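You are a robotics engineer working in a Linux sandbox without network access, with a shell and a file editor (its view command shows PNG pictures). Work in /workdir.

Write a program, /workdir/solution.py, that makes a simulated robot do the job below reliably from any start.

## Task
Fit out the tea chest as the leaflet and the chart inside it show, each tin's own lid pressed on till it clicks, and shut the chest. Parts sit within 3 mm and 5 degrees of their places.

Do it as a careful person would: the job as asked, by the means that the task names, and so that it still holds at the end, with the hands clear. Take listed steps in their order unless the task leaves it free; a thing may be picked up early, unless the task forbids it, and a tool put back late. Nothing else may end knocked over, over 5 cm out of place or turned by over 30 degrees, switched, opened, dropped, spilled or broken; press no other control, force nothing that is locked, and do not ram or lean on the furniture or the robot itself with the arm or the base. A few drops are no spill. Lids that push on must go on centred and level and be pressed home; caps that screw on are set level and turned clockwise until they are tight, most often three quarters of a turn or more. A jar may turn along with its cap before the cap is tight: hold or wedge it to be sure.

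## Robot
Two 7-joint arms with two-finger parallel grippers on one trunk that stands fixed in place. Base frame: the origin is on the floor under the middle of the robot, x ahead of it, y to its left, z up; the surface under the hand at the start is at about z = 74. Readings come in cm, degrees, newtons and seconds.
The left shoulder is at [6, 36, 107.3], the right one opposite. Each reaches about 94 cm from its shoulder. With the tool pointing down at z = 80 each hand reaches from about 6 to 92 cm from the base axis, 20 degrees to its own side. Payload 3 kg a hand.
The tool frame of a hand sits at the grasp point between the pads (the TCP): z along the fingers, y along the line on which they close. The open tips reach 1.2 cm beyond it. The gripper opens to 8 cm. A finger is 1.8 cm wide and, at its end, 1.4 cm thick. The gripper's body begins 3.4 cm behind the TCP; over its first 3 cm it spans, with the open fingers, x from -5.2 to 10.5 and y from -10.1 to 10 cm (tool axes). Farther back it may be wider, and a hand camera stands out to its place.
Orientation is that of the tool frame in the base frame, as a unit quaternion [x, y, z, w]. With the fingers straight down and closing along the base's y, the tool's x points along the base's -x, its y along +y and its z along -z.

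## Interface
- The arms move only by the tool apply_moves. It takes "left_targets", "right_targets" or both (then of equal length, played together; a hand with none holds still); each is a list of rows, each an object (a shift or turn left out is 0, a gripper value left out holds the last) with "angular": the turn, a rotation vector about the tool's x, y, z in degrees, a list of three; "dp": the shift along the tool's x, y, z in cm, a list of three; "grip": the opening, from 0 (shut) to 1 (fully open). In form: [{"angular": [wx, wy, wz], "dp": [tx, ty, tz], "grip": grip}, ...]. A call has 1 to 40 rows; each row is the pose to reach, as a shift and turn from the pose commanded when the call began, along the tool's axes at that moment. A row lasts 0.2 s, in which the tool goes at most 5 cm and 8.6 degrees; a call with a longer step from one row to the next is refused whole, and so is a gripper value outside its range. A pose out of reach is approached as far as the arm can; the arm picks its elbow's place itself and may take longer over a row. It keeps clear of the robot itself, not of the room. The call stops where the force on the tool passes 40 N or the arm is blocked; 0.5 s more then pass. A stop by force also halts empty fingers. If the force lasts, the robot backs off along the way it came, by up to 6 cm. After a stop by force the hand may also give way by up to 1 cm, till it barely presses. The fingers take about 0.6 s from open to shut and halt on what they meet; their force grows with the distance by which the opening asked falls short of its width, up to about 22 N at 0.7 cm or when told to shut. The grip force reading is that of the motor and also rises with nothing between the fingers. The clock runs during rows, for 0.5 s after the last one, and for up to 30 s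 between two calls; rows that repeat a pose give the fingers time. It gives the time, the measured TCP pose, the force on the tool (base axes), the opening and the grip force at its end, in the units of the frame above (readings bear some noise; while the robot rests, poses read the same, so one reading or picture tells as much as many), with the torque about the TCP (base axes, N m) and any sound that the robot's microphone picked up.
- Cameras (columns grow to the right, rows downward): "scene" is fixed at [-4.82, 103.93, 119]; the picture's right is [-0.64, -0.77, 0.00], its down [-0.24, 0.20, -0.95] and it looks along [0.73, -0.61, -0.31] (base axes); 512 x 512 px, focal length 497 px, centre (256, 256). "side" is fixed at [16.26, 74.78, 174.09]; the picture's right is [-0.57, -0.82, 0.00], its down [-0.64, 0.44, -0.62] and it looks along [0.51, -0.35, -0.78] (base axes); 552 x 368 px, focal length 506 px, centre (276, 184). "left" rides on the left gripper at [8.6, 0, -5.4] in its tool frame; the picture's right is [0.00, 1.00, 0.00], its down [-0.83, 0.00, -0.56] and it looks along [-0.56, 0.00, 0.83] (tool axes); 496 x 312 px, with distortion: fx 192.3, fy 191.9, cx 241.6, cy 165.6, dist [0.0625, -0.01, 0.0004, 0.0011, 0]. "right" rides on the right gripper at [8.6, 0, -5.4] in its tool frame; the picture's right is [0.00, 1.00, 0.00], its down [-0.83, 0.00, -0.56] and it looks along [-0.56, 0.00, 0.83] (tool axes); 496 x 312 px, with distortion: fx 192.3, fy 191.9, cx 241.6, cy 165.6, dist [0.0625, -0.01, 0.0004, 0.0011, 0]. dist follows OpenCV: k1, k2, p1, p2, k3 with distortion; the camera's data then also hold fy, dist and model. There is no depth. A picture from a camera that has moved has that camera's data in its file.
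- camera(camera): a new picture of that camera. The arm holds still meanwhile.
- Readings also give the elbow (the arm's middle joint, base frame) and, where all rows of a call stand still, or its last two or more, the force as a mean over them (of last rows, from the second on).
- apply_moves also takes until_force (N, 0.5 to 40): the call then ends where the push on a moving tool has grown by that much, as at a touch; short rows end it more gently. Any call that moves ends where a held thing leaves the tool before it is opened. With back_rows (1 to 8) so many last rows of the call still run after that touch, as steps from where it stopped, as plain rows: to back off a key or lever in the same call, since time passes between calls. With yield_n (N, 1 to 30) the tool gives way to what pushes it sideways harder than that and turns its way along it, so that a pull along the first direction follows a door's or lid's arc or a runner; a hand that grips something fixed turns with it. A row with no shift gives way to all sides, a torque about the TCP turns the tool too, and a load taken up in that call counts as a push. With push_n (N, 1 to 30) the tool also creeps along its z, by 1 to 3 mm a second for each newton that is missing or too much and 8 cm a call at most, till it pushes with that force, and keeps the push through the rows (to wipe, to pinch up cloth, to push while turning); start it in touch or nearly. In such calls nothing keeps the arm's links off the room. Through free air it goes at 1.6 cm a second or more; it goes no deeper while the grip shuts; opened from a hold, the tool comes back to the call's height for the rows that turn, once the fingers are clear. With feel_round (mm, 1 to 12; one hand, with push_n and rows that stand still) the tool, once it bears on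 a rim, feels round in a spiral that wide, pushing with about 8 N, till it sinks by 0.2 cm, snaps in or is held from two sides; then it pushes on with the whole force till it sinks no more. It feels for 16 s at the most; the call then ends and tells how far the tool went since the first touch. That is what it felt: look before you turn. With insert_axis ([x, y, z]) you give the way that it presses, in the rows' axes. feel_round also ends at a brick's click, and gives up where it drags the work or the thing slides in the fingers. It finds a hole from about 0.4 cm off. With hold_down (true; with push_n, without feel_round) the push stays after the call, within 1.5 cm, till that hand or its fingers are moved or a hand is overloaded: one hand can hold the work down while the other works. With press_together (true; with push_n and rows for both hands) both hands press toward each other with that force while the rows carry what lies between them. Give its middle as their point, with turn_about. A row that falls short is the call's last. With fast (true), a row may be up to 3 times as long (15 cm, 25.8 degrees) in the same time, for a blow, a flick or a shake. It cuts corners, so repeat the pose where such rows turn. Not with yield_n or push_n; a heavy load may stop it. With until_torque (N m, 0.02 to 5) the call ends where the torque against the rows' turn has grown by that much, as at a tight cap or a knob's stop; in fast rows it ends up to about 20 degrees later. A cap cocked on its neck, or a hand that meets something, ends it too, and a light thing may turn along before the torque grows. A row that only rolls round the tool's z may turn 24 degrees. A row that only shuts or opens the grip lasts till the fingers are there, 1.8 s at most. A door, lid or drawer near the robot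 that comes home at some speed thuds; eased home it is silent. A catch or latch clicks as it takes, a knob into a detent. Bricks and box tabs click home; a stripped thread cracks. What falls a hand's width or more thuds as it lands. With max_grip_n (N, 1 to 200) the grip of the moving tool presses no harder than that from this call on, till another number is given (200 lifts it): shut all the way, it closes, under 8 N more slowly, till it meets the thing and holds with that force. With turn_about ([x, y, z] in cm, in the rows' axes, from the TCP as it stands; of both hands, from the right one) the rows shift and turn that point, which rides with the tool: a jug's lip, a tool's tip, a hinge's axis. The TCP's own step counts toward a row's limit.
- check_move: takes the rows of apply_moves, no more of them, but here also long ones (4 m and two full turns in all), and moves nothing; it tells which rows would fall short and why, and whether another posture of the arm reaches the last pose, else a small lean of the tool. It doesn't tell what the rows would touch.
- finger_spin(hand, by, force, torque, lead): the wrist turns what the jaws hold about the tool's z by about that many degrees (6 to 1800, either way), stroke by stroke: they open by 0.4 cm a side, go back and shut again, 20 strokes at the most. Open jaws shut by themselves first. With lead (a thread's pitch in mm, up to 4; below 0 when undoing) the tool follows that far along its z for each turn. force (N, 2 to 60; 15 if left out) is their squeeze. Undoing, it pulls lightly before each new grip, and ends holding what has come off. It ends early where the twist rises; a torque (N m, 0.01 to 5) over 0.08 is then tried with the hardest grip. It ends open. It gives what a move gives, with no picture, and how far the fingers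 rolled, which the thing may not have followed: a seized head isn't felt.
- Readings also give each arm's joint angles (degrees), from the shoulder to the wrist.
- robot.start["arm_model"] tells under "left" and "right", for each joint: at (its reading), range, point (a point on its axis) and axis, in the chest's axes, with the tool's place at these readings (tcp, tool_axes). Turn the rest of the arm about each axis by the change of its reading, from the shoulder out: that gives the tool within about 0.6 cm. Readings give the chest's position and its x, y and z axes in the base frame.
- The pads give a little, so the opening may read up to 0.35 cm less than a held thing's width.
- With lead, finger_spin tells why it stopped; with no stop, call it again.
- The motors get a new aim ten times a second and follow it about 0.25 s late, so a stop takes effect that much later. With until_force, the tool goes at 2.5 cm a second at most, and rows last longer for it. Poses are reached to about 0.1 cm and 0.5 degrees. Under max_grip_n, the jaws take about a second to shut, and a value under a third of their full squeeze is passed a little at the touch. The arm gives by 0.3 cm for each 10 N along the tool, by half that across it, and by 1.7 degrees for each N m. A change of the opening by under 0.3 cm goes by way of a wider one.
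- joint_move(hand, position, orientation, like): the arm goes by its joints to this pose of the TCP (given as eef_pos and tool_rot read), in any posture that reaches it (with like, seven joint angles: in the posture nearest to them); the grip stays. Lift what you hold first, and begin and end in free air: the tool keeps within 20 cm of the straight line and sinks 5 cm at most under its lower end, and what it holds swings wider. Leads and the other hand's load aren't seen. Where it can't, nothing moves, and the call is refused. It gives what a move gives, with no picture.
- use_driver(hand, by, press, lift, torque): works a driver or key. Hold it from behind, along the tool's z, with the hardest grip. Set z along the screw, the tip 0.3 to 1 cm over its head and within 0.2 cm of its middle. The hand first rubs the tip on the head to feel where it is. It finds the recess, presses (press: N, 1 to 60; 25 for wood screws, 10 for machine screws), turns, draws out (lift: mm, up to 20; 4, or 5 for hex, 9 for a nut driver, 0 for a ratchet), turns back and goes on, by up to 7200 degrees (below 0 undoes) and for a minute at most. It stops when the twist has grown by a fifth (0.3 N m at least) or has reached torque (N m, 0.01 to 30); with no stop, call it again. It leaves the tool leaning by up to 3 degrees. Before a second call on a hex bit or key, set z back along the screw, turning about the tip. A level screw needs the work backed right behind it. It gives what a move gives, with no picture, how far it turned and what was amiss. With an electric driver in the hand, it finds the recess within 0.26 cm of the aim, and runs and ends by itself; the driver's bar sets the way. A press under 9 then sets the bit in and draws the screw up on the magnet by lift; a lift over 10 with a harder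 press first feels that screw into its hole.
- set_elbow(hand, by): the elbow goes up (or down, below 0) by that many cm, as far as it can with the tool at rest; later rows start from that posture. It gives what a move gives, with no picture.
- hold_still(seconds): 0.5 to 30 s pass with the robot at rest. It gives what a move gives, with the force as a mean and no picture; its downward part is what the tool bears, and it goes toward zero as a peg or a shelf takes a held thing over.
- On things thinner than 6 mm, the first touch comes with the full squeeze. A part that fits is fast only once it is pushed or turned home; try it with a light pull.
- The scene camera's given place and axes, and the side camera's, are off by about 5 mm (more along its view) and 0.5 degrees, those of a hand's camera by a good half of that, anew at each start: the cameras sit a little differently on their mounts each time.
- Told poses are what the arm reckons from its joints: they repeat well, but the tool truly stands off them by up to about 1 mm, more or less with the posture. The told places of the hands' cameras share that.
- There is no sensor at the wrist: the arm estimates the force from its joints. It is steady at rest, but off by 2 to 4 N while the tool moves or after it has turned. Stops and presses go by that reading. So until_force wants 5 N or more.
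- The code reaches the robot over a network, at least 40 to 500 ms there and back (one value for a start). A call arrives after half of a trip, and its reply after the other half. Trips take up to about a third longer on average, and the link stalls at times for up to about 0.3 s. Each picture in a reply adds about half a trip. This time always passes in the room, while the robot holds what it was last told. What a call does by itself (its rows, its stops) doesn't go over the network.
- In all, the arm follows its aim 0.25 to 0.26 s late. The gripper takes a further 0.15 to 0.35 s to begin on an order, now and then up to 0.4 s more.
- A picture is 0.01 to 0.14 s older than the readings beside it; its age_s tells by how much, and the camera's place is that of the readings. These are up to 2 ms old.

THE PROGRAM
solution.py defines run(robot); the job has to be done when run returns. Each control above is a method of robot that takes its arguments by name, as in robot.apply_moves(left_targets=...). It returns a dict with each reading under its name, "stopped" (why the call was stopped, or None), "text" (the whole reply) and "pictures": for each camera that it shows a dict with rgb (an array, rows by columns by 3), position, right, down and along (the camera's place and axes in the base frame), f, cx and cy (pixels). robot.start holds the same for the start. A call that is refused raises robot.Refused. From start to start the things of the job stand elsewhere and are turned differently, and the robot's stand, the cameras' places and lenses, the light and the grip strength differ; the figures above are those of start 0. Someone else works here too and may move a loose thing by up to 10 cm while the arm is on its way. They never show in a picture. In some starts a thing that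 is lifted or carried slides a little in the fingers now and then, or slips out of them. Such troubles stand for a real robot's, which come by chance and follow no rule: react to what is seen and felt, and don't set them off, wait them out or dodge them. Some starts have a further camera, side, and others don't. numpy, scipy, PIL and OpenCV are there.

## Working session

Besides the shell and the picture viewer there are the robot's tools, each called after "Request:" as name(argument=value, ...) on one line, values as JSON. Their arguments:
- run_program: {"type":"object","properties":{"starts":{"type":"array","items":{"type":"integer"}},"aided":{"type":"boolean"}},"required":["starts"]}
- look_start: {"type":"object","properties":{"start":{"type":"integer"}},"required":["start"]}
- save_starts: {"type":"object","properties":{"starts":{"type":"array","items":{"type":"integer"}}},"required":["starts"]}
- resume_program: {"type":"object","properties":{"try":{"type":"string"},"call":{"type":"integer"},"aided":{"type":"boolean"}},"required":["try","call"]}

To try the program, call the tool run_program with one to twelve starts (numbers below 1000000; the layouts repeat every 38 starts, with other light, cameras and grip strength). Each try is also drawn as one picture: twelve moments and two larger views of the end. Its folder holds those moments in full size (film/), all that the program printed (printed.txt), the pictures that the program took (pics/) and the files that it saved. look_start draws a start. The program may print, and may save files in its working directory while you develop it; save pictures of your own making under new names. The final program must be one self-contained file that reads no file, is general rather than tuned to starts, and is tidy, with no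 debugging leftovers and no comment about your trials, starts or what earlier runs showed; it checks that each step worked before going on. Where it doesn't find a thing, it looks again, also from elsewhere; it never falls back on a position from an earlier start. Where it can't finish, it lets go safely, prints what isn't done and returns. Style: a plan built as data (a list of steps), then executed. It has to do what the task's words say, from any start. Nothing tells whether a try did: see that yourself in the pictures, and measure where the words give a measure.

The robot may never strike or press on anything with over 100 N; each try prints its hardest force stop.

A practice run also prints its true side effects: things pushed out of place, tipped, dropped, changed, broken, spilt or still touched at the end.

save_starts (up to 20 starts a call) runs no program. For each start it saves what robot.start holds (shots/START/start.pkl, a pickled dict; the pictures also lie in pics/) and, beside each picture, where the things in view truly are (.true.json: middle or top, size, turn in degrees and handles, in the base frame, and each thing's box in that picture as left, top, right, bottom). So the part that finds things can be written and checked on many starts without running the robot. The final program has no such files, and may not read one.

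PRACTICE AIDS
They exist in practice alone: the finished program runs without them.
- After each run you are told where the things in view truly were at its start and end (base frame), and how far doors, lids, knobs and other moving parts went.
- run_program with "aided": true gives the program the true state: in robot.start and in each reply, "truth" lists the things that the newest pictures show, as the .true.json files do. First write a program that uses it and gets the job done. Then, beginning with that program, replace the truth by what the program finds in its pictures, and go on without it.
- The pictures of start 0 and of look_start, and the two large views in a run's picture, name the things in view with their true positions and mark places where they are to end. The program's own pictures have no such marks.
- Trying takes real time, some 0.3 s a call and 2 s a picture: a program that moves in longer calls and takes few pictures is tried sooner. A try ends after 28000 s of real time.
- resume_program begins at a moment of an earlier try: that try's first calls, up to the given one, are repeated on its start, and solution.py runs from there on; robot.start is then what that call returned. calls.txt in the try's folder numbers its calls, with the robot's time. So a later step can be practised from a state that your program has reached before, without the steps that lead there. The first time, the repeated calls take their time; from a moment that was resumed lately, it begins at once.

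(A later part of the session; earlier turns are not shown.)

View /workdir/tmp/a.png

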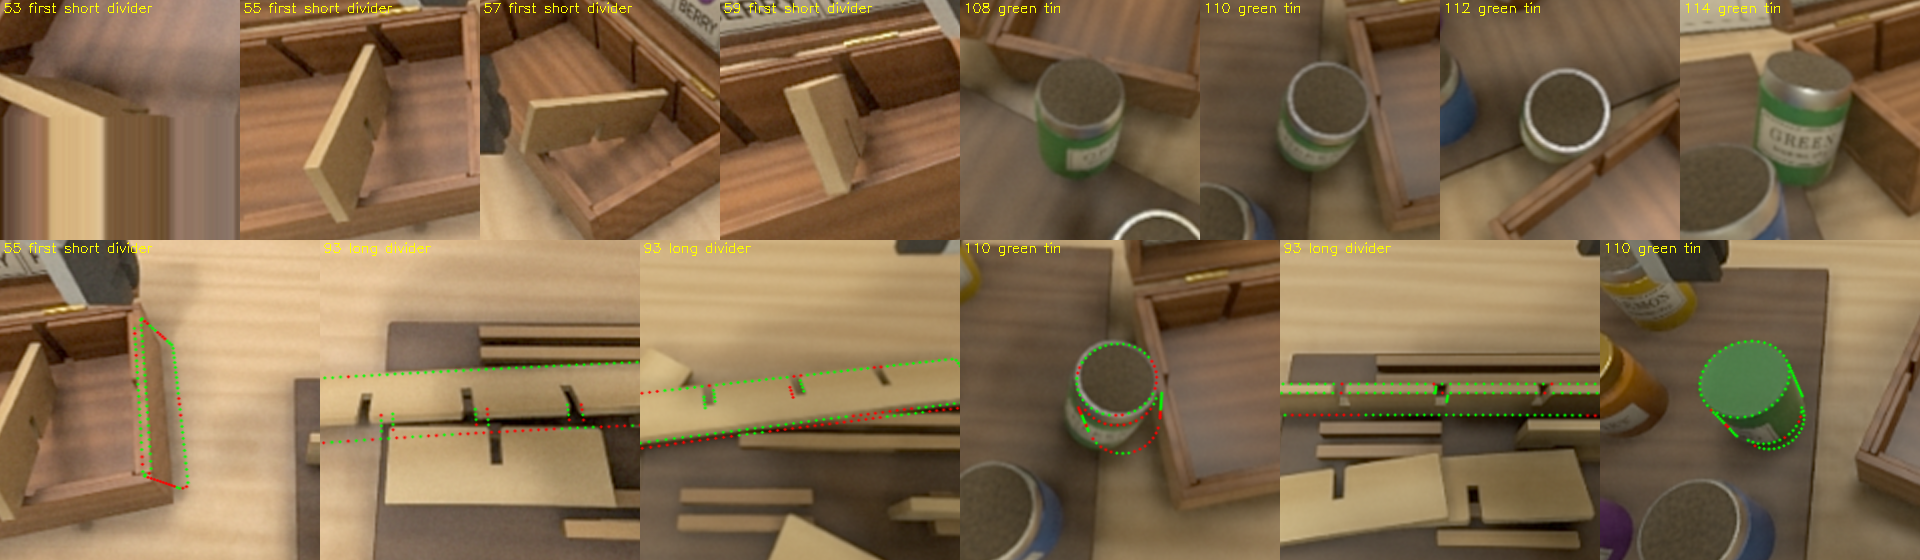

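```bash
cd /workdir && wc -l src/*.py && cat src/p1_core.py src/p2_hand.py
```

```text
  276 src/p1_core.py
   62 src/p2_hand.py
  275 src/p3_shapes.py
  133 src/p4_things.py
  276 src/p5_cell.py
  429 src/p6_job.py
   35 src/p9_plan.py
 1486 total
import colorsys
import copy
import functools
from dataclasses import dataclass

import cv2
import numpy as np
from scipy.optimize import linear_sum_assignment
from scipy.spatial.transform import Rotation

X, Y, Z = np.eye(3)


# ------------------------------------------------------------------ geometry

def unit(v):
    v = np.asarray(v, float)
    return v / np.linalg.norm(v, axis=-1, keepdims=True)


def turn(axis, degrees):
    return Rotation.from_rotvec(unit(axis) * np.radians(degrees)).as_matrix()


def wrap(degrees, period=360.0):
    return (degrees + period / 2) % period - period / 2


class Pose:
    """A rigid frame: origin p and axes R."""

    def __init__(self, p=(0, 0, 0), R=np.eye(3)):
        self.p, self.R = np.array(p, float), R

    @staticmethod
    def flat(x, y, z, yaw=0.0):
        return Pose((x, y, z), turn(Z, yaw))

    def __call__(self, points):
        return np.asarray(points, float) @ self.R.T + self.p

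    def __mul__(self, other):
        return Pose(self(other.p), self.R @ other.R)

    def inverse(self):
        return Pose(-self.R.T @ self.p, self.R.T)

    def moved(self, shift):
        return Pose(self.p + shift, self.R)

    def nudged(self, step):
        """Shifted (cm) and turned (degrees) along and about its own axes."""
        return self * Pose(step[:3], Rotation.from_rotvec(step[3:], degrees=True).as_matrix())

    def spin(self):
        return Rotation.from_matrix(self.R).as_rotvec(degrees=True)

    @property
    def yaw(self):
        return np.degrees(np.arctan2(self.R[1, 0], self.R[0, 0]))

    @property
    def heading(self):
        """The yaw of a tool pose, as tool() takes it."""
        return np.degrees(np.arctan2(-self.R[0, 1], self.R[1, 1]))

    @property
    def tilt(self):
        return np.degrees(np.arccos(np.clip(self.R[2, 2], -1, 1)))


def tool(point, yaw=0.0, pitch=0.0):
    """Fingers down and camera towards the robot, then turned by yaw.
    A positive pitch points the fingers away from the camera's side."""
    return Pose(point, turn(Z, yaw) @ np.diag([-1.0, 1.0, -1.0]) @ turn(Y, -pitch))


def between(start, end, step):
    """Poses along the straight way, at most step cm and twice as many degrees apart."""
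    way = start.inverse() * end
    n = int(max(np.linalg.norm(way.p) / step, np.linalg.norm(way.spin()) / (2 * step))) + 1
    return [start.nudged(np.r_[way.p, way.spin()] * (i + 1) / n) for i in range(n)]


def corners(low, high):
    return np.array([[x, y, z] for x in (low[0], high[0]) for y in (low[1], high[1])
                     for z in (low[2], high[2])], float)


# ------------------------------------------------------------------- pictures

class View:
    """A hand camera's picture with its lens and the state of the hand."""

    def __init__(self, picture, hand):
        self.hand, self.tool, self.opening = hand, hand.pose, hand.opening
        self.rgb = np.asarray(picture["rgb"], np.float32)
        self.smooth = cv2.GaussianBlur(self.rgb, (0, 0), 0.7)
        u, _, v = np.linalg.svd(np.array([picture[k] for k in ("right", "down", "along")], float).T)
        self.told = Pose(picture["position"], u @ v)
        self.focal = np.array([picture["f"], picture.get("fy", picture["f"])])
        self.centre = np.array([picture["cx"], picture["cy"]]) - 0.5
        self.dist = np.array(picture.get("dist", np.zeros(5)), float)
        self.free = self.without_fingers()

    @property
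    def camera(self):
        return self.told * self.hand.mount

    def project(self, points):
        q = self.camera.inverse()(points)
        depth = np.maximum(q[..., 2], 0.05)
        x, y = np.clip(q[..., 0] / depth, -1.8, 1.8), np.clip(q[..., 1] / depth, -1.8, 1.8)
        k1, k2, p1, p2, k3 = self.dist
        r2 = x * x + y * y
        gain = 1 + r2 * (k1 + r2 * (k2 + r2 * k3))
        bent = np.stack([x * gain + 2 * p1 * x * y + p2 * (r2 + 2 * x * x),
                         y * gain + p1 * (r2 + 2 * y * y) + 2 * p2 * x * y], -1)
        return bent * self.focal + self.centre

    def blot(self, mask, points):
        cv2.fillConvexPoly(mask, cv2.convexHull(np.round(self.project(points)).astype(np.int32)), 0)

    def without(self, points):
        """The same view with the body round these points left out."""
        view = copy.copy(self)
        view.free = np.ones_like(self.free)
        self.blot(view.free, points)
        view.free = cv2.erode(view.free, np.ones((7, 7), np.uint8)) * self.free
        return view

    def without_fingers(self):
        mask = np.ones(self.rgb.shape[:2], np.uint8)
        for side in (-1, 1):
            for low, high in (((-1, -0.1, -0.8), (1, 1.5, 1.3)), ((-1.1, 0.6, -1.7), (1.1, 2.2, -0.5)),
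                              ((-1.2, 1.0, -3.4), (1.2, 2.8, -1.5))):
                self.blot(mask, self.tool((corners(low, high) + Y * self.opening / 2) * (1, side, 1)))
        mask[[0, -1]], mask[:, [0, -1]] = 0, 0
        return cv2.erode(mask, np.ones((5, 5), np.uint8))

    def sample(self, image, pixels):
        """Values of an image of this view at an array of pixels; zero outside."""
        flat = pixels.reshape(-1, 2).astype(np.float32)
        padded = np.concatenate([flat, np.zeros((1024 - len(flat) % 1024, 2), np.float32)])
        values = cv2.remap(image, padded.reshape(-1, 1024, 2), None, cv2.INTER_LINEAR)
        return values.reshape(len(padded), -1)[:len(flat)].reshape(pixels.shape[:-1] + image.shape[2:])

    def sees(self, points):
        return self.sample(self.free, self.project(points)) > 0

    def colours(self, points):
        """The colours at those of the points that are in view."""
        return self.sample(self.smooth, self.project(points))[self.sees(points)]


# ------------------------------------------------ fitting outlines to pictures

def line(start, end, bright, signed=True, step=0.4):
    """Edge samples, one a row: place, tangent, way to the brighter side, whether that is known."""
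    start, end = np.asarray(start, float), np.asarray(end, float)
    n = max(2, int(np.linalg.norm(end - start) / step))
    places = start + np.outer((np.arange(n) + 0.5) / n, end - start)
    return np.hstack([places, np.tile([*unit(end - start), *bright, signed], (n, 1))])


def ring(centre, radius, outward, signed=True, n=40):
    """Samples of a level circle; outward is 1 where it is brighter outside, -1 where inside."""
    a = np.arange(n) * 2 * np.pi / n
    out = np.stack([np.cos(a), np.sin(a), 0 * a], 1)
    return np.hstack([centre + radius * out, np.cross(Z, out), outward * out, np.full((n, 1), signed)])


def placed(edges, pose):
    return np.hstack([pose(edges[:, :3]), edges[:, 3:6] @ pose.R.T, edges[:, 6:9] @ pose.R.T, edges[:, 9:]])


def unsigned(edges):
    return np.hstack([edges[:, :9], 0 * edges[:, 9:]])


def box_edges(low, high, eye):
    """Yields start, end and the two faces' normals, each with whether it faces the eye."""
    bounds = np.array([low, high], float)
    for along in range(3):
        i, j = (k for k in range(3) if k != along)
        for a in (0, 1):
            for b in (0, 1):
                ends = bounds.copy()
                ends[:, i], ends[:, j] = bounds[a, i], bounds[b, j]
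                normals = np.eye(3)[i] * (2 * a - 1), np.eye(3)[j] * (2 * b - 1)
                yield ends[0], ends[1], [(n, n @ unit(eye - ends.mean(0))) for n in normals]


@dataclass
class Fit:
    pose: Pose
    seen: int       # number of the samples in view
    count: int      # number of those that lie on an edge

    @property
    def support(self):
        return self.count / max(self.seen, 1)


def match(view, edges, span):
    """Looks across each sample, up to span pixels, for the edge in the picture.
    Gives the samples in view, the pixels found, the way across, and whether an edge is there."""
    edges = edges[view.sees(edges[:, :3])]
    if not len(edges):
        return edges, np.zeros((0, 2)), np.zeros((0, 2)), np.zeros(0, bool)
    at = view.project(edges[:, :3])
    along = unit(view.project(edges[:, :3] + 0.02 * edges[:, 3:6]) - at + 1e-9)
    across = along[:, ::-1] * (1, -1)
    brighter = view.project(edges[:, :3] + 0.02 * edges[:, 6:9]) - at
    across *= np.where(np.sum(across * brighter, 1) < 0, -1, 1)[:, None]
    steps = np.arange(-span - 1.5, span + 1.6, 0.5)
    grid = (at[:, None, None] + steps[:, None, None] * across[:, None, None]
            + np.array([-1.0, 0, 1])[:, None] * along[:, None, None])
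    profile = view.sample(view.smooth, grid).mean(2).reshape(len(at), len(steps), -1)
    slope, steps = (profile[:, 4:] - profile[:, :-4]) / 2, steps[2:-2]
    strength = np.where(edges[:, 9:] > 0, slope.mean(2), np.sqrt((slope ** 2).mean(2)))
    left, mid, right = strength[:, :-2], strength[:, 1:-1], strength[:, 2:]
    peaks = np.where((mid >= left) & (mid > right), mid, 0)
    best = np.argmax(peaks / (1 + (steps[1:-1] / span) ** 2), 1)
    row = np.arange(len(at)), best
    shift = 0.25 * (right[row] - left[row]) / np.maximum(2 * mid[row] - left[row] - right[row], 1e-6)
    found = at + (steps[1:-1][best] + np.clip(shift, -0.5, 0.5))[:, None] * across
    return edges, found, across, (peaks[row] > MIN_EDGE) & (view.sample(view.free, found) > 0)


MIN_EDGE = 1.6


def fit(views, outline, pose, sigma, spans=(5, 3, 2, 2), calibrate=False):
    """Moves pose until outline(eye) lies on the edges in the views. sigma tells how far the pose
    may be off along and about its axes. With calibrate, the camera's mount is fitted along."""
    hand, sigma = views[0].hand, np.array([*sigma, *(MOUNT_SIGMA if calibrate else [0] * 6)], float)
    free, first, mount = sigma > 0, pose, hand.mount
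    x = np.zeros(np.count_nonzero(sigma))

    def apply(x):
        step = np.zeros(12)
        step[free] = x * sigma[free]
        hand.mount = mount.nudged(step[6:])
        return first.nudged(step[:6])

    def misses(x):
        now = apply(x)
        return np.concatenate([np.sum((view.project(now(places)) - found) * across, 1)
                               for view, places, found, across in pairs])

    for span in spans:
        pairs, seen, back = [], 0, pose.inverse()
        for view in views:
            edges, found, across, ok = match(view, placed(outline(back(view.camera.p)), pose), span)
            pairs.append((view, back(edges[ok, :3]), found[ok], across[ok]))
            seen += len(edges)
        for _ in range(4):
            miss = misses(x)
            slopes = np.stack([misses(x + 1e-3 * e) - miss for e in np.eye(len(x))], 1) / 1e-3
            weighted = slopes.T / (1 + (miss / (0.22 * span)) ** 2) ** 2
            x = x - np.linalg.solve(weighted @ slopes + np.eye(len(x)), weighted @ miss + x)
        pose = apply(x)
    return Fit(pose, seen, np.count_nonzero(np.abs(misses(x)) < 1.0))


def present(views, outline, pose):
    """Tells for each sample in view whether it lies on an edge."""
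    hits = []
    for view in views:
        edges, found, _, ok = match(view, placed(outline(pose.inverse()(view.camera.p)), pose), 2)
        hits += list(ok & (np.linalg.norm(found - view.project(edges[:, :3]), axis=1) < 1.5))
    return hits


MOUNT_SIGMA = (0.5, 0.5, 0.7, 0.5, 0.5, 0.5)
# ---------------------------------------------------------------------- hands

class Hand:
    """One arm with its gripper and camera."""

    def __init__(self, robot, side):
        self.robot, self.side, self.mount = robot, side, Pose()
        self.shoulder = np.add(robot.start["chest position"], (6, 36 if side == "left" else -36, 0))
        self.read(robot.start)

    def read(self, reply):
        self.pose = Pose(reply[f"{self.side}_eef_pos"],
                         Rotation.from_quat(reply[f"{self.side}_tool_rot"]).as_matrix())
        self.opening = reply[f"{self.side}_grip_width"]
        self.force = np.array(reply[f"{self.side}_wrist_force"], float)
        self.stopped, self.text = reply["stopped"], reply["text"]
        self.heard = " ".join(row for row in reply["text"].splitlines() if row.startswith("heard"))

    def clicked(self):
        return "snap" in self.heard or "click" in self.heard

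    def play(self, rows, **options):
        try:
            self.read(self.robot.apply_moves(**{f"{self.side}_targets": rows}, **options))
        except self.robot.Refused as refusal:
            self.stopped = f"refused ({refusal})"
        return not self.stopped

    def move(self, *goals, opening=None, step=4.0, **options):
        """Goes through the goals in straight lines, step cm a row. Tells whether it got through."""
        poses = [self.pose]
        for goal in goals:
            poses += between(poses[-1], goal, step)
        grip = {} if opening is None else {"grip": opening / 8}
        for first in range(1, len(poses), 40):
            ways = [self.pose.inverse() * pose for pose in poses[first:first + 40]]
            if not self.play([{"dp": w.p.tolist(), "angular": w.spin().tolist(), **grip} for w in ways], **options):
                return False
            if np.linalg.norm(self.pose.p - poses[:first + 40][-1].p) > 1.5:
                self.stopped = "short of its goal"
                return False
        return True

    def settle(self, goal):
        """Takes out what a move has left of its way."""
        for _ in range(2):
            miss = self.pose.inverse() * goal
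            if np.linalg.norm(miss.p) < 0.08 and np.linalg.norm(miss.spin()) < 0.4:
                break
            self.move(self.pose.nudged(0.7 * np.r_[miss.p, miss.spin()]), step=1.0)

    def grip(self, opening, **options):
        self.play([{"grip": opening / 8}], **options)

    def look(self):
        return View(self.robot.camera(camera=self.side)["pictures"][self.side], self)

    def spare_reach(self, pose):
        """How much farther (cm) the arm could stretch at this pose."""
        wrist = pose((0, 0, -20.7)) - self.shoulder
        along = wrist @ pose.R[:, 2]
        return 71.2 - np.hypot(along, np.sqrt(wrist @ wrist - along ** 2) - 8.8)
```

```bash
cd /workdir && cat src/p3_shapes.py
```

```text
# ------------------------------------------------------- searching the table

AREA = np.array([[40.0, -35.0], [100.0, 85.0]])
DENSITY = 3     # grid points per cm


def edge_field(views, z, low, high):
    """The edges of a level plane on a grid: strength and twice the direction as complex numbers."""
    xs, ys = (np.arange(a, b, 1 / DENSITY) for a, b in zip(low, high))
    grid = np.stack([*np.meshgrid(xs, ys, indexing="ij"), np.full((len(xs), len(ys)), z)], -1)
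    total, weight = 0, 0.5
    for view in views:
        pixels = view.project(grid)
        plane = cv2.GaussianBlur(view.sample(view.smooth, pixels), (0, 0), 0.6)
        dx, dy = np.gradient(plane, axis=(0, 1))
        slope = dx + 1j * dy
        seen = cv2.erode(view.sample(view.free, pixels), np.ones((3, 3), np.uint8))
        near = seen * np.clip(unit(view.camera.p - grid)[..., 2], 0, 1) ** 2
        total = total + near * (slope ** 2).sum(2) / ((np.abs(slope) ** 2).sum(2) + 80)
        weight = weight + near
    return (total / weight).astype(np.complex64)


def search(views, outline, stances, area=AREA, count=4, apart=3, layer=0.01):
    """The likeliest poses in the area for a thing in one of the stances, which are poses over the origin.
    Its outline is taken as seen from above, and compared with the views in layers so thick."""
    shapes = [placed(outline(stance.inverse()(Z * 200)), stance) for stance in stances]
    shapes = [edges[np.abs(edges[:, 5]) < 0.5] for edges in shapes]
    pad = int(max(np.abs(edges[:, :2]).max() for edges in shapes)) + 1
    field = functools.cache(lambda level: edge_field(views, level * layer, area[0] - pad, area[1] + pad))
    rows, columns = np.round((area[1] - area[0]) * DENSITY).astype(int)
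    best, chosen = np.full((rows, columns), -1, np.float32), np.zeros((rows, columns), int)
    for k, edges in enumerate(shapes):
        cells = np.round(np.c_[(edges[:, :2] + pad) * DENSITY, edges[:, 2] / layer]).astype(int).tolist()
        ways = (-(edges[:, 3] - 1j * edges[:, 4]) ** 2 / len(edges)).tolist()
        score = sum(field(level)[i:i + rows, j:j + columns] * way for (i, j, level), way in zip(cells, ways)).real
        chosen[score > best] = k
        best = np.maximum(best, score)
    peaks = np.argwhere(best == cv2.dilate(best, np.ones((apart * DENSITY,) * 2, np.uint8)))
    peaks = sorted(peaks, key=lambda ij: -best[tuple(ij)])[:count]
    return [stances[chosen[tuple(ij)]].moved((*(area[0] + ij / DENSITY), 0)) for ij in peaks]


def upright(z, yaws=(0,)):
    return [Pose.flat(0, 0, z, yaw) for yaw in yaws]


# ---------------------------------------------------- the things and their shapes

# The chest's frame lies on the table under its middle, with x towards the hinge.
CHEST_HALF = (6.92, 13.07)
RIM, LINER, FLOOR = 5.4, 5.19, 1.0
LINER_HALF = (5.88, 12.09)
CELL = 6.2
HINGE = (7.05, 0, 5.45)
COVER_OPEN = 103.6
COVER_LOW, COVER_HIGH = (-13.85, -13.07, 0.05), (-0.16, 13.07, 3.22)
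OVERHEAD = -3.0     # an eye behind this x sees the chest from above rather than from the front
CHART_DEPTH = 2.75
CHART_DISCS = {(row, column): (-up, (1.5 - column) * 5.91, CHART_DEPTH)
               for row, up in enumerate((10.53, 4.92)) for column in range(4)}


def cover_frame(angle):
    return Pose(HINGE, turn(Y, angle))


def chest_outline(eye):
    (x, y), (inner_x, inner_y), edges = CHEST_HALF, LINER_HALF, []
    for start, end, ((n1, facing1), (n2, facing2)) in box_edges((-x, -y, 0.23), (x, y, RIM), eye):
        if start[1] != end[1] and (start[0] > 0 or eye[0] > OVERHEAD):
            continue
        if (facing1 > 0) != (facing2 > 0):
            edges.append(line(start, end, n1 + n2, step=0.7))
        elif facing1 > 0 and n2[2] > 0:
            edges.append(line(start, end, -n1, step=0.7))
    for side in (-1, 1):
        if side > 0 or eye[0] > OVERHEAD:
            for low in np.arange(-2, 2) * CELL + 0.7:
                edges.append(line((side * inner_x, low, LINER), (side * inner_x, low + 4.8, LINER), side * X, step=0.7))
        if eye[1] * side < inner_y - 2:
            for low in (-5.2, 0.7):
                edges.append(line((low, side * inner_y, LINER), (low + 4.5, side * inner_y, LINER), side * Y, step=0.7))
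    return np.vstack(edges)


def cover_outline(eye):
    edges = []
    for start, end, ((n1, facing1), (n2, facing2)) in box_edges(COVER_LOW, COVER_HIGH, eye):
        if min(start[0], end[0]) > -1 or eye[2] > 0 and end[2] == COVER_LOW[2]:
            continue
        if (facing1 > 0) != (facing2 > 0):
            edges.append(line(start, end, n1 + n2, step=0.7))
        elif facing1 > 0 and n2[2] > 0:
            edges.append(line(start, end, -n1, step=0.7))
    if eye[2] < -4:
        edges += [ring(centre, 1.48, 1, n=16) for centre in CHART_DISCS.values()]
        edges.append(line((-1.28, -11, CHART_DEPTH), (-1.28, 11, CHART_DEPTH), -X, step=0.7))
    return np.vstack(edges)


def open_chest_outline(angle, eye):
    cover = cover_frame(angle)
    if eye[0] > OVERHEAD:
        return chest_outline(eye)
    return np.vstack([chest_outline(eye), placed(cover_outline(cover.inverse()(eye)), cover)])


def rectangle(x, y, z):
    points = np.array([(-x, -y, z), (x, -y, z), (x, y, z), (-x, y, z)])
    return np.vstack([line(a, b, unit(a + b - 2 * z * Z), step=0.8) for a, b in zip(points, np.roll(points, 1, 0))])


def block(low, high, step):
    """Points all over the faces of a box."""
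    axes = [np.linspace(a, b, int(np.ceil((b - a) / step)) + 1) for a, b in zip(low, high)]
    points = np.stack(np.meshgrid(*axes), -1).reshape(-1, 3)
    return points[np.any(np.isclose(points, low) | np.isclose(points, high), 1)]


@dataclass(frozen=True)
class Box:
    low: tuple
    high: tuple

    def gap(self, points):
        return np.max(np.maximum(self.low - points, points - self.high), -1)


@dataclass(frozen=True)
class Round:
    """A turned thing; its frame lies in the middle of its foot."""
    height: float
    radius: float
    top: tuple          # radius and height of the top's edge
    rings: tuple        # the same for the edges that show on the near side
    walls: tuple        # radius, lower and upper end of its straight parts
    hollow: float = 0   # how deep it is hollow underneath

    def gap(self, points):
        return np.maximum(np.hypot(points[..., 0], points[..., 1]) - self.radius,
                          np.abs(points[..., 2] - self.height / 2) - self.height / 2)

    def points(self, hidden=0.0):
        return np.vstack([ring(Z * z, self.radius, 1, n=16)[:, :3] for z in (hidden, self.height)])

    def template(self):
        return np.vstack([ring(Z * z, r, 1, n=24) for r, z in (self.top, *self.rings)])

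    def attitudes(self):
        """How it may come to rest, either way up."""
        return [np.eye(3)] + [turn(Z, yaw) @ turn(Y, tilt) for yaw in range(0, 180, 15)
                              for tilt in (-60, -35, -15, 15, 35, 60, 90)]

    def marks(self, eye):
        """The edges that tell which way up it is."""
        floor = ring(Z * self.hollow, self.radius - 0.3, -1)
        return floor[(floor[:, 6:8] @ eye[:2] > 0.4 * np.hypot(*eye[:2])) & (self.hollow > 0 > eye[2])]

    def outline(self, eye, hidden=0.0):
        """The edges above the height hidden."""
        edges, reach = [], np.hypot(*eye[:2])
        for r, z in (self.top, *self.rings):
            samples = ring(Z * z, r, 1, False)
            in_full = eye[2] > z if z == self.top[1] else eye[2] < 0 and z < 0.3
            edges.append(samples[in_full | (samples[:, 6:8] @ eye[:2] > r + 0.15 * reach)])
        for r, low, high in self.walls:
            if reach > 1.5 * r:
                for side in (-1, 1):
                    out = turn(Z, side * np.degrees(np.arccos(r / reach))) @ unit(eye * (1, 1, 0))
                    edges.append(line(r * out + Z * low, r * out + Z * high, out, False, step=0.3))
        edges = np.vstack(edges)
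        return edges[edges[:, 2] >= hidden]


@dataclass(frozen=True)
class Plate:
    """A divider; its frame lies in the middle of its lower edge, with y along it."""
    length: float
    slots: tuple        # y and z of the middles of its slots
    offset: float       # how far from its middle it is gripped
    height: float = 4.0
    radius: float = 0.3

    def bounds(self, hidden=0.0):
        return (-self.radius, -self.length / 2, hidden), (self.radius, self.length / 2, self.height)

    def gap(self, points):
        return Box(*self.bounds()).gap(points)

    def points(self):
        return block(*self.bounds(), 2.0)

    def attitudes(self):
        """How it may come to rest, either way up."""
        return [turn(Z, yaw) @ turn(X, rise / self.length) @ turn(Y, roll) for rise in (-170, 0, 170)
                for yaw in np.arange(0, 180, 90 / self.length) for roll in range(-60, 91, 30)]

    def marks(self, eye):
        """The edges that tell which way up it is: those of its slots."""
        edges = [np.zeros((0, 10))]
        for middle, z in self.slots:
            if abs(eye[0]) > 2 * abs(eye[1] - middle):
                for side in (-1, 1):
                    x, y = -self.radius * np.sign(eye[0] * side * (eye[1] - middle)), middle + 0.35 * side
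                    edges.append(line((x, y, z - 0.65), (x, y, z + 0.65), side * Y, step=0.3))
        return np.vstack(edges)

    def groove_edges(self):
        """What shows of its empty grooves."""
        y, z = self.length / 2, LINER - FLOOR
        return np.vstack([line((x, side * (y - 0.36), z), (x, side * (y - 0.02), z), x * X, step=0.1)
                          for x in (-0.48, 0.48) for side in (-1, 1)])

    def top_edges(self):
        """What shows of it between the cells."""
        return np.vstack([line((x, y - 1.8, self.height), (x, y + 1.8, self.height), -x * X, step=0.6)
                          for x in (-self.radius, self.radius)
                          for y in np.arange(CELL / 2 - self.length // CELL * CELL / 2, self.length / 2, CELL)])

    def outline(self, eye, hidden=0.0):
        """The edges above the height hidden."""
        slots = unsigned(self.marks(eye))
        edges = [slots[slots[:, 2] > 2]]
        for start, end, ((n1, facing1), (n2, facing2)) in box_edges(*self.bounds(hidden), eye):
            step = 0.3 if start[1] == end[1] else 0.5
            if (facing1 > 0) != (facing2 > 0) and not (hidden and end[2] == hidden):
                edges.append(line(start, end, n1 + n2, False, step))
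            elif facing1 > 0.3 and n2[2] and facing2 > 0.3:
                edges.append(line(start, end, n2, True, step))
        return np.vstack(edges)


TIN = Round(6.2, 2.5, (2.19, 6.25), ((2.27, 4.94), (2.5, 0.11)), ((2.52, 0.4, 4.8),))
JAR = Round(6.4, 2.4, (2.27, 6.4), ((2.27, 5.32), (2.35, 0.22)), ((2.37, 0.6, 4.2),))
INFUSER = Round(6.6, 2.5, (2.37, 6.61), ((2.28, 4.88),), ((2.49, 5.5, 6.4), (2.25, 0.8, 4.0)))
LID = Round(1.4, 2.65, (2.62, 1.35), ((2.59, 0.05),), ((2.6, 0.2, 1.2),), 1.05)
LONG = Plate(24.9, ((-CELL, 3.05), (0, 3.05), (CELL, 3.05)), 1.7)
SHORT = Plate(12.5, ((0, 0.95),), 2.0)
CHEST_BOX = Box((-CHEST_HALF[0], -CHEST_HALF[1], 0), (*CHEST_HALF, RIM))
KNOB, KNOB_WIDTH = np.array([-15.15, 0, 1.7]), 1.5
COVER_BOXES = [Box((-14.2, -13.4, CHART_DEPTH), (0, 13.4, 3.8)), Box((-14.2, -13.4, 0), (-13.25, 13.4, 3.8)),
               Box((-14.2, 12.5, 0), (0, 13.4, 3.8)), Box((-14.2, -13.4, 0), (0, -12.5, 3.8)),
               Box(KNOB - (0.5, 0.7, 0.7), KNOB + (1.0, 0.7, 0.7))]

# The parts tray's frame lies on the table under its middle, with x towards the long divider.
TRAY_HALF = (15.5, 14.5)
TRAY_TOP = 0.9
RAIL_HEIGHT, RAILS_WIDTH = 1.0, 2.3
HOLDERS = {"long divider": (13.73, 0), "first short divider": (3.7, 0),
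           "second short divider": (8.73, 7.5), "third short divider": (8.73, -7.5)}
GROOVES = {"long divider": Pose(Z * FLOOR), "second short divider": Pose.flat(0, CELL, FLOOR, 90),
           "third short divider": Pose.flat(0, 0, FLOOR, 90), "first short divider": Pose.flat(0, -CELL, FLOOR, 90)}

HAND_BODY = np.vstack([block((-1.7, -10.1, -10), (1.7, 10.1, -3.4), 1.2),
                       block((-2.5, -8.0, -10), (2.5, 8.0, -3.4), 1.5),
                       block((-3.15, -5.0, -10), (3.15, 5.0, -3.4), 1.5),
                       block((-5.2, -1.3, -8), (-3.15, 1.3, -3.4), 1.5),
                       block((6.0, -2.2, -9), (10.3, 2.2, -4.0), 1.2),
                       block((-4.5, -4.5, -22), (4.5, 4.5, -10), 2.3)])
FINGER = np.vstack([block((-0.9, 0, -0.6), (0.9, 1.4, 1.2), 0.6), block((-1.0, 0.9, -3.4), (1.0, 2.5, -1.2), 0.8)])


def hand_points(opening):
    finger = FINGER + Y * opening / 2
    return np.vstack([HAND_BODY, finger, finger * (1, -1, 1)])


def tray_outline(dividers, eye=None):
    edges = [rectangle(*TRAY_HALF, TRAY_TOP)]
    for name in dividers:
        frame = Pose((*HOLDERS[name], TRAY_TOP))
        plate = LONG if name.startswith("long") else SHORT
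        edges.append(placed(plate.outline(frame.inverse()(eye), RAIL_HEIGHT + 0.2), frame))
    return np.vstack(edges)
```

```bash
cd /workdir && cat src/p4_things.py
```

```text
# ------------------------------------------------------- telling things apart

TEAS = {"green": (55, 105, 50), "red": (140, 38, 29), "yellow": (160, 122, 32),
        "blue": (40, 70, 108), "white": (165, 155, 137), "purple": (103, 55, 110)}
TEA_LEAVES, HONEY, GOLD, STEEL, HOLLOW = (58, 46, 32), (130, 72, 17), (130, 93, 28), (75, 68, 58), (40, 37, 32)
BIRCH = (170, 142, 92)


@dataclass(eq=False)
class Thing:
    name: str
    shape: object
    side: tuple = None      # its colours
    top: tuple = None
    label: float = 0.0      # the angle from the middle of its label to either end
    pose: Pose = None       # where it was seen last
    fitted: bool = False


def parts_list():
    things = [Thing(name, LONG if name.startswith("long") else SHORT) for name in HOLDERS]
    things += [Thing(f"{tea} tin", TIN, np.multiply(colour, 0.7), TEA_LEAVES, 60.3 if tea == "white" else 67.3)
               for tea, colour in TEAS.items()]
    things += [Thing("honey jar", JAR, HONEY, GOLD, 61.5), Thing("infuser", INFUSER, STEEL, HOLLOW)]
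    things += [Thing(f"{tea} lid", LID, colour, colour) for tea, colour in TEAS.items()]
    return {thing.name: thing for thing in things}


def tint(rgb):
    hue, saturation, value = colorsys.rgb_to_hsv(*np.add(rgb, 0.5))
    return np.array([saturation * np.cos(2 * np.pi * hue), saturation * np.sin(2 * np.pi * hue), 0.12 * np.log(value)])


def unlike(colours, paint):
    """How far the colours seen are from a paint."""
    return np.linalg.norm(tint(np.median(colours, 0)) - tint(paint)) if len(colours) > 3 else 0.3


def mismatch(views, pose, thing):
    """How far the colours of what stands or lies at this pose are from those of the given thing."""
    shape = thing.shape

    def disc(z, way):
        return np.vstack([ring(Z * z, r, 1, n=12)[:, :3] for r in (0.7, 1.5)]), way * Z

    if isinstance(shape, Plate):
        face = np.array([(0, y, z) for y in np.arange(1 - shape.length / 2, shape.length / 2) for z in (0.7, 2, 3.3)])
        patches = [(face + X * side * shape.radius, X * side, BIRCH, 1) for side in (-1, 1)]
    else:
        wall = np.vstack([ring(Z * z, shape.radius, 1) for z in ((0.7,) if shape is LID else (4.45, 4.7))])
        patches = [(wall[:, :3], wall[:, 6:9], thing.side, 0.01 if shape is LID else 0.6),
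                   (*disc(shape.height, 1), thing.top, 0.4), (*disc(shape.hollow, -1), thing.side, 0.4)]
    costs, weights = [0.3], [1e-6]
    for points, normals, paint, weight in patches:
        facing = [np.sum(unit(pose.inverse()(view.camera.p) - points) * normals, 1) > 0.35 for view in views]
        colours = np.vstack([view.colours(pose(points[shown])) for view, shown in zip(views, facing)])
        costs.append(unlike(colours, paint))
        weights.append(weight * (len(colours) > 3))
    return np.average(costs, weights=weights)


def locate(views, thing, spot):
    """The likeliest pose, in any attitude, of a thing near a spot on the table, and how well it fits."""
    shape, middle = thing.shape, Pose(Z * thing.shape.height / 2)
    sigma = (0.7, 0.7, 0.7, 10, 10, 10 if isinstance(shape, Plate) else 0)

    def outline(eye):
        return placed(unsigned(shape.outline(middle(eye))), middle.inverse())

    def tried(guess):
        found = fit(views, outline, guess, sigma, (7, 5, 3, 2))
        pose = found.pose * middle.inverse()
        marks = present(views, shape.marks, pose)
        return (found.count / (found.seen + 30) - mismatch(views, pose, thing)
                + 0.3 * (sum(marks) - len(marks) / 2) / (len(marks) + 4)), found.pose

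    stances = []
    for attitude in shape.attitudes():
        depth = (middle.inverse()(shape.points()) @ attitude[2]).max()
        stances += [Pose(Z * (spot[2] + z), attitude) for z in np.arange(depth, max(depth + 2, 8.5))]
    guesses = search(views, lambda eye: outline(eye)[::2], stances, spot[:2] + [[-16], [16]], 24, 1, 0.5)
    steps = [way * size for way, sizes in zip(np.eye(6), ((1,), (1.5, 4), (1,), (15,), (25, 180)))
             for size in (*sizes, *np.negative(sizes))]
    tries = [tried(guess.nudged((0, 0, 0, 0, flip, 0))) for guess in guesses for flip in (0, 180)]
    for _ in range(2):
        best = max(tries, key=lambda found: found[0])
        tries += [tried(best[1].nudged(step)) for step in steps]
    merit, pose = max(tries, key=lambda found: found[0])
    return pose * middle.inverse(), merit


def unrolled(view, pose, radius, angles, heights):
    """How pale the wall of a turned thing is, by height and by angle in its own frame."""
    around = radius * np.stack([np.cos(np.radians(angles)), np.sin(np.radians(angles)), 0 * angles], 1)
    return np.log(view.sample(view.smooth, view.project(pose(around + heights[:, None, None] * Z))).min(2) + 8)


def bearing(view, pose):
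    return np.degrees(np.arctan2(*pose.inverse()(view.camera.p)[1::-1]))


def label_yaw(view, thing):
    """The yaw of a thing whose label faces along its -x, or None where no end of the label shows.
    On the white tin only the label's printed frame stands out, and the print tells which end that is."""
    pose, shape, plain = Pose(thing.pose.p), thing.shape, thing.name == "white tin"
    angles = bearing(view, pose) + np.arange(-60, 60.1, 0.5)
    paper = unrolled(view, pose, shape.radius, angles, np.arange(1.7, 3.4 if shape is JAR else 3.9, 0.08))
    at = [paper[:, k:k + len(angles) - 32] for k in range(0, 33, 8)]
    if plain:
        marks = [np.minimum(at[1], at[3]) - at[2]]
    else:
        marks = [(at[3] - np.maximum(at[0], at[1])) / 4, (at[1] - np.maximum(at[3], at[4])) / 4]
    scores = cv2.GaussianBlur(np.percentile(marks, 35, axis=1), (13, 1), 1.5)
    falling, end = np.unravel_index(scores.argmax(), scores.shape)
    if scores.max() < 0.025 or not 4 < end < scores.shape[1] - 5:
        return None
    if plain:
        rough = np.abs(np.diff(unrolled(view, pose, shape.radius, angles, np.arange(1.0, 4.7, 0.15)), 2, axis=0))
        falling = rough[:, max(end - 32, 0):end + 8].mean() > rough[:, end + 24:end + 64].mean()
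    return wrap(angles[end + 16] - (thing.label if falling else -thing.label) - 180)


def label_turn(shape, before, now):
    """By how much a label has gone round between two sightings, each a view and the pose of the thing in it.
    Also tells how alike the two are."""

    def wall(view, pose, reach, rise):
        band = unrolled(view, pose, shape.radius, bearing(*now) + np.arange(-reach, reach + 0.1, 0.5),
                        np.arange(2.6 - rise, 2.6 + rise, 0.05))
        return band - cv2.blur(band, (31, 1))

    scores = cv2.matchTemplate(wall(*now, 55, 1.4), wall(*before, 35, 1.1), cv2.TM_CCOEFF_NORMED).max(0)
    return scores.argmax() / 2 - 20, scores.max()
```

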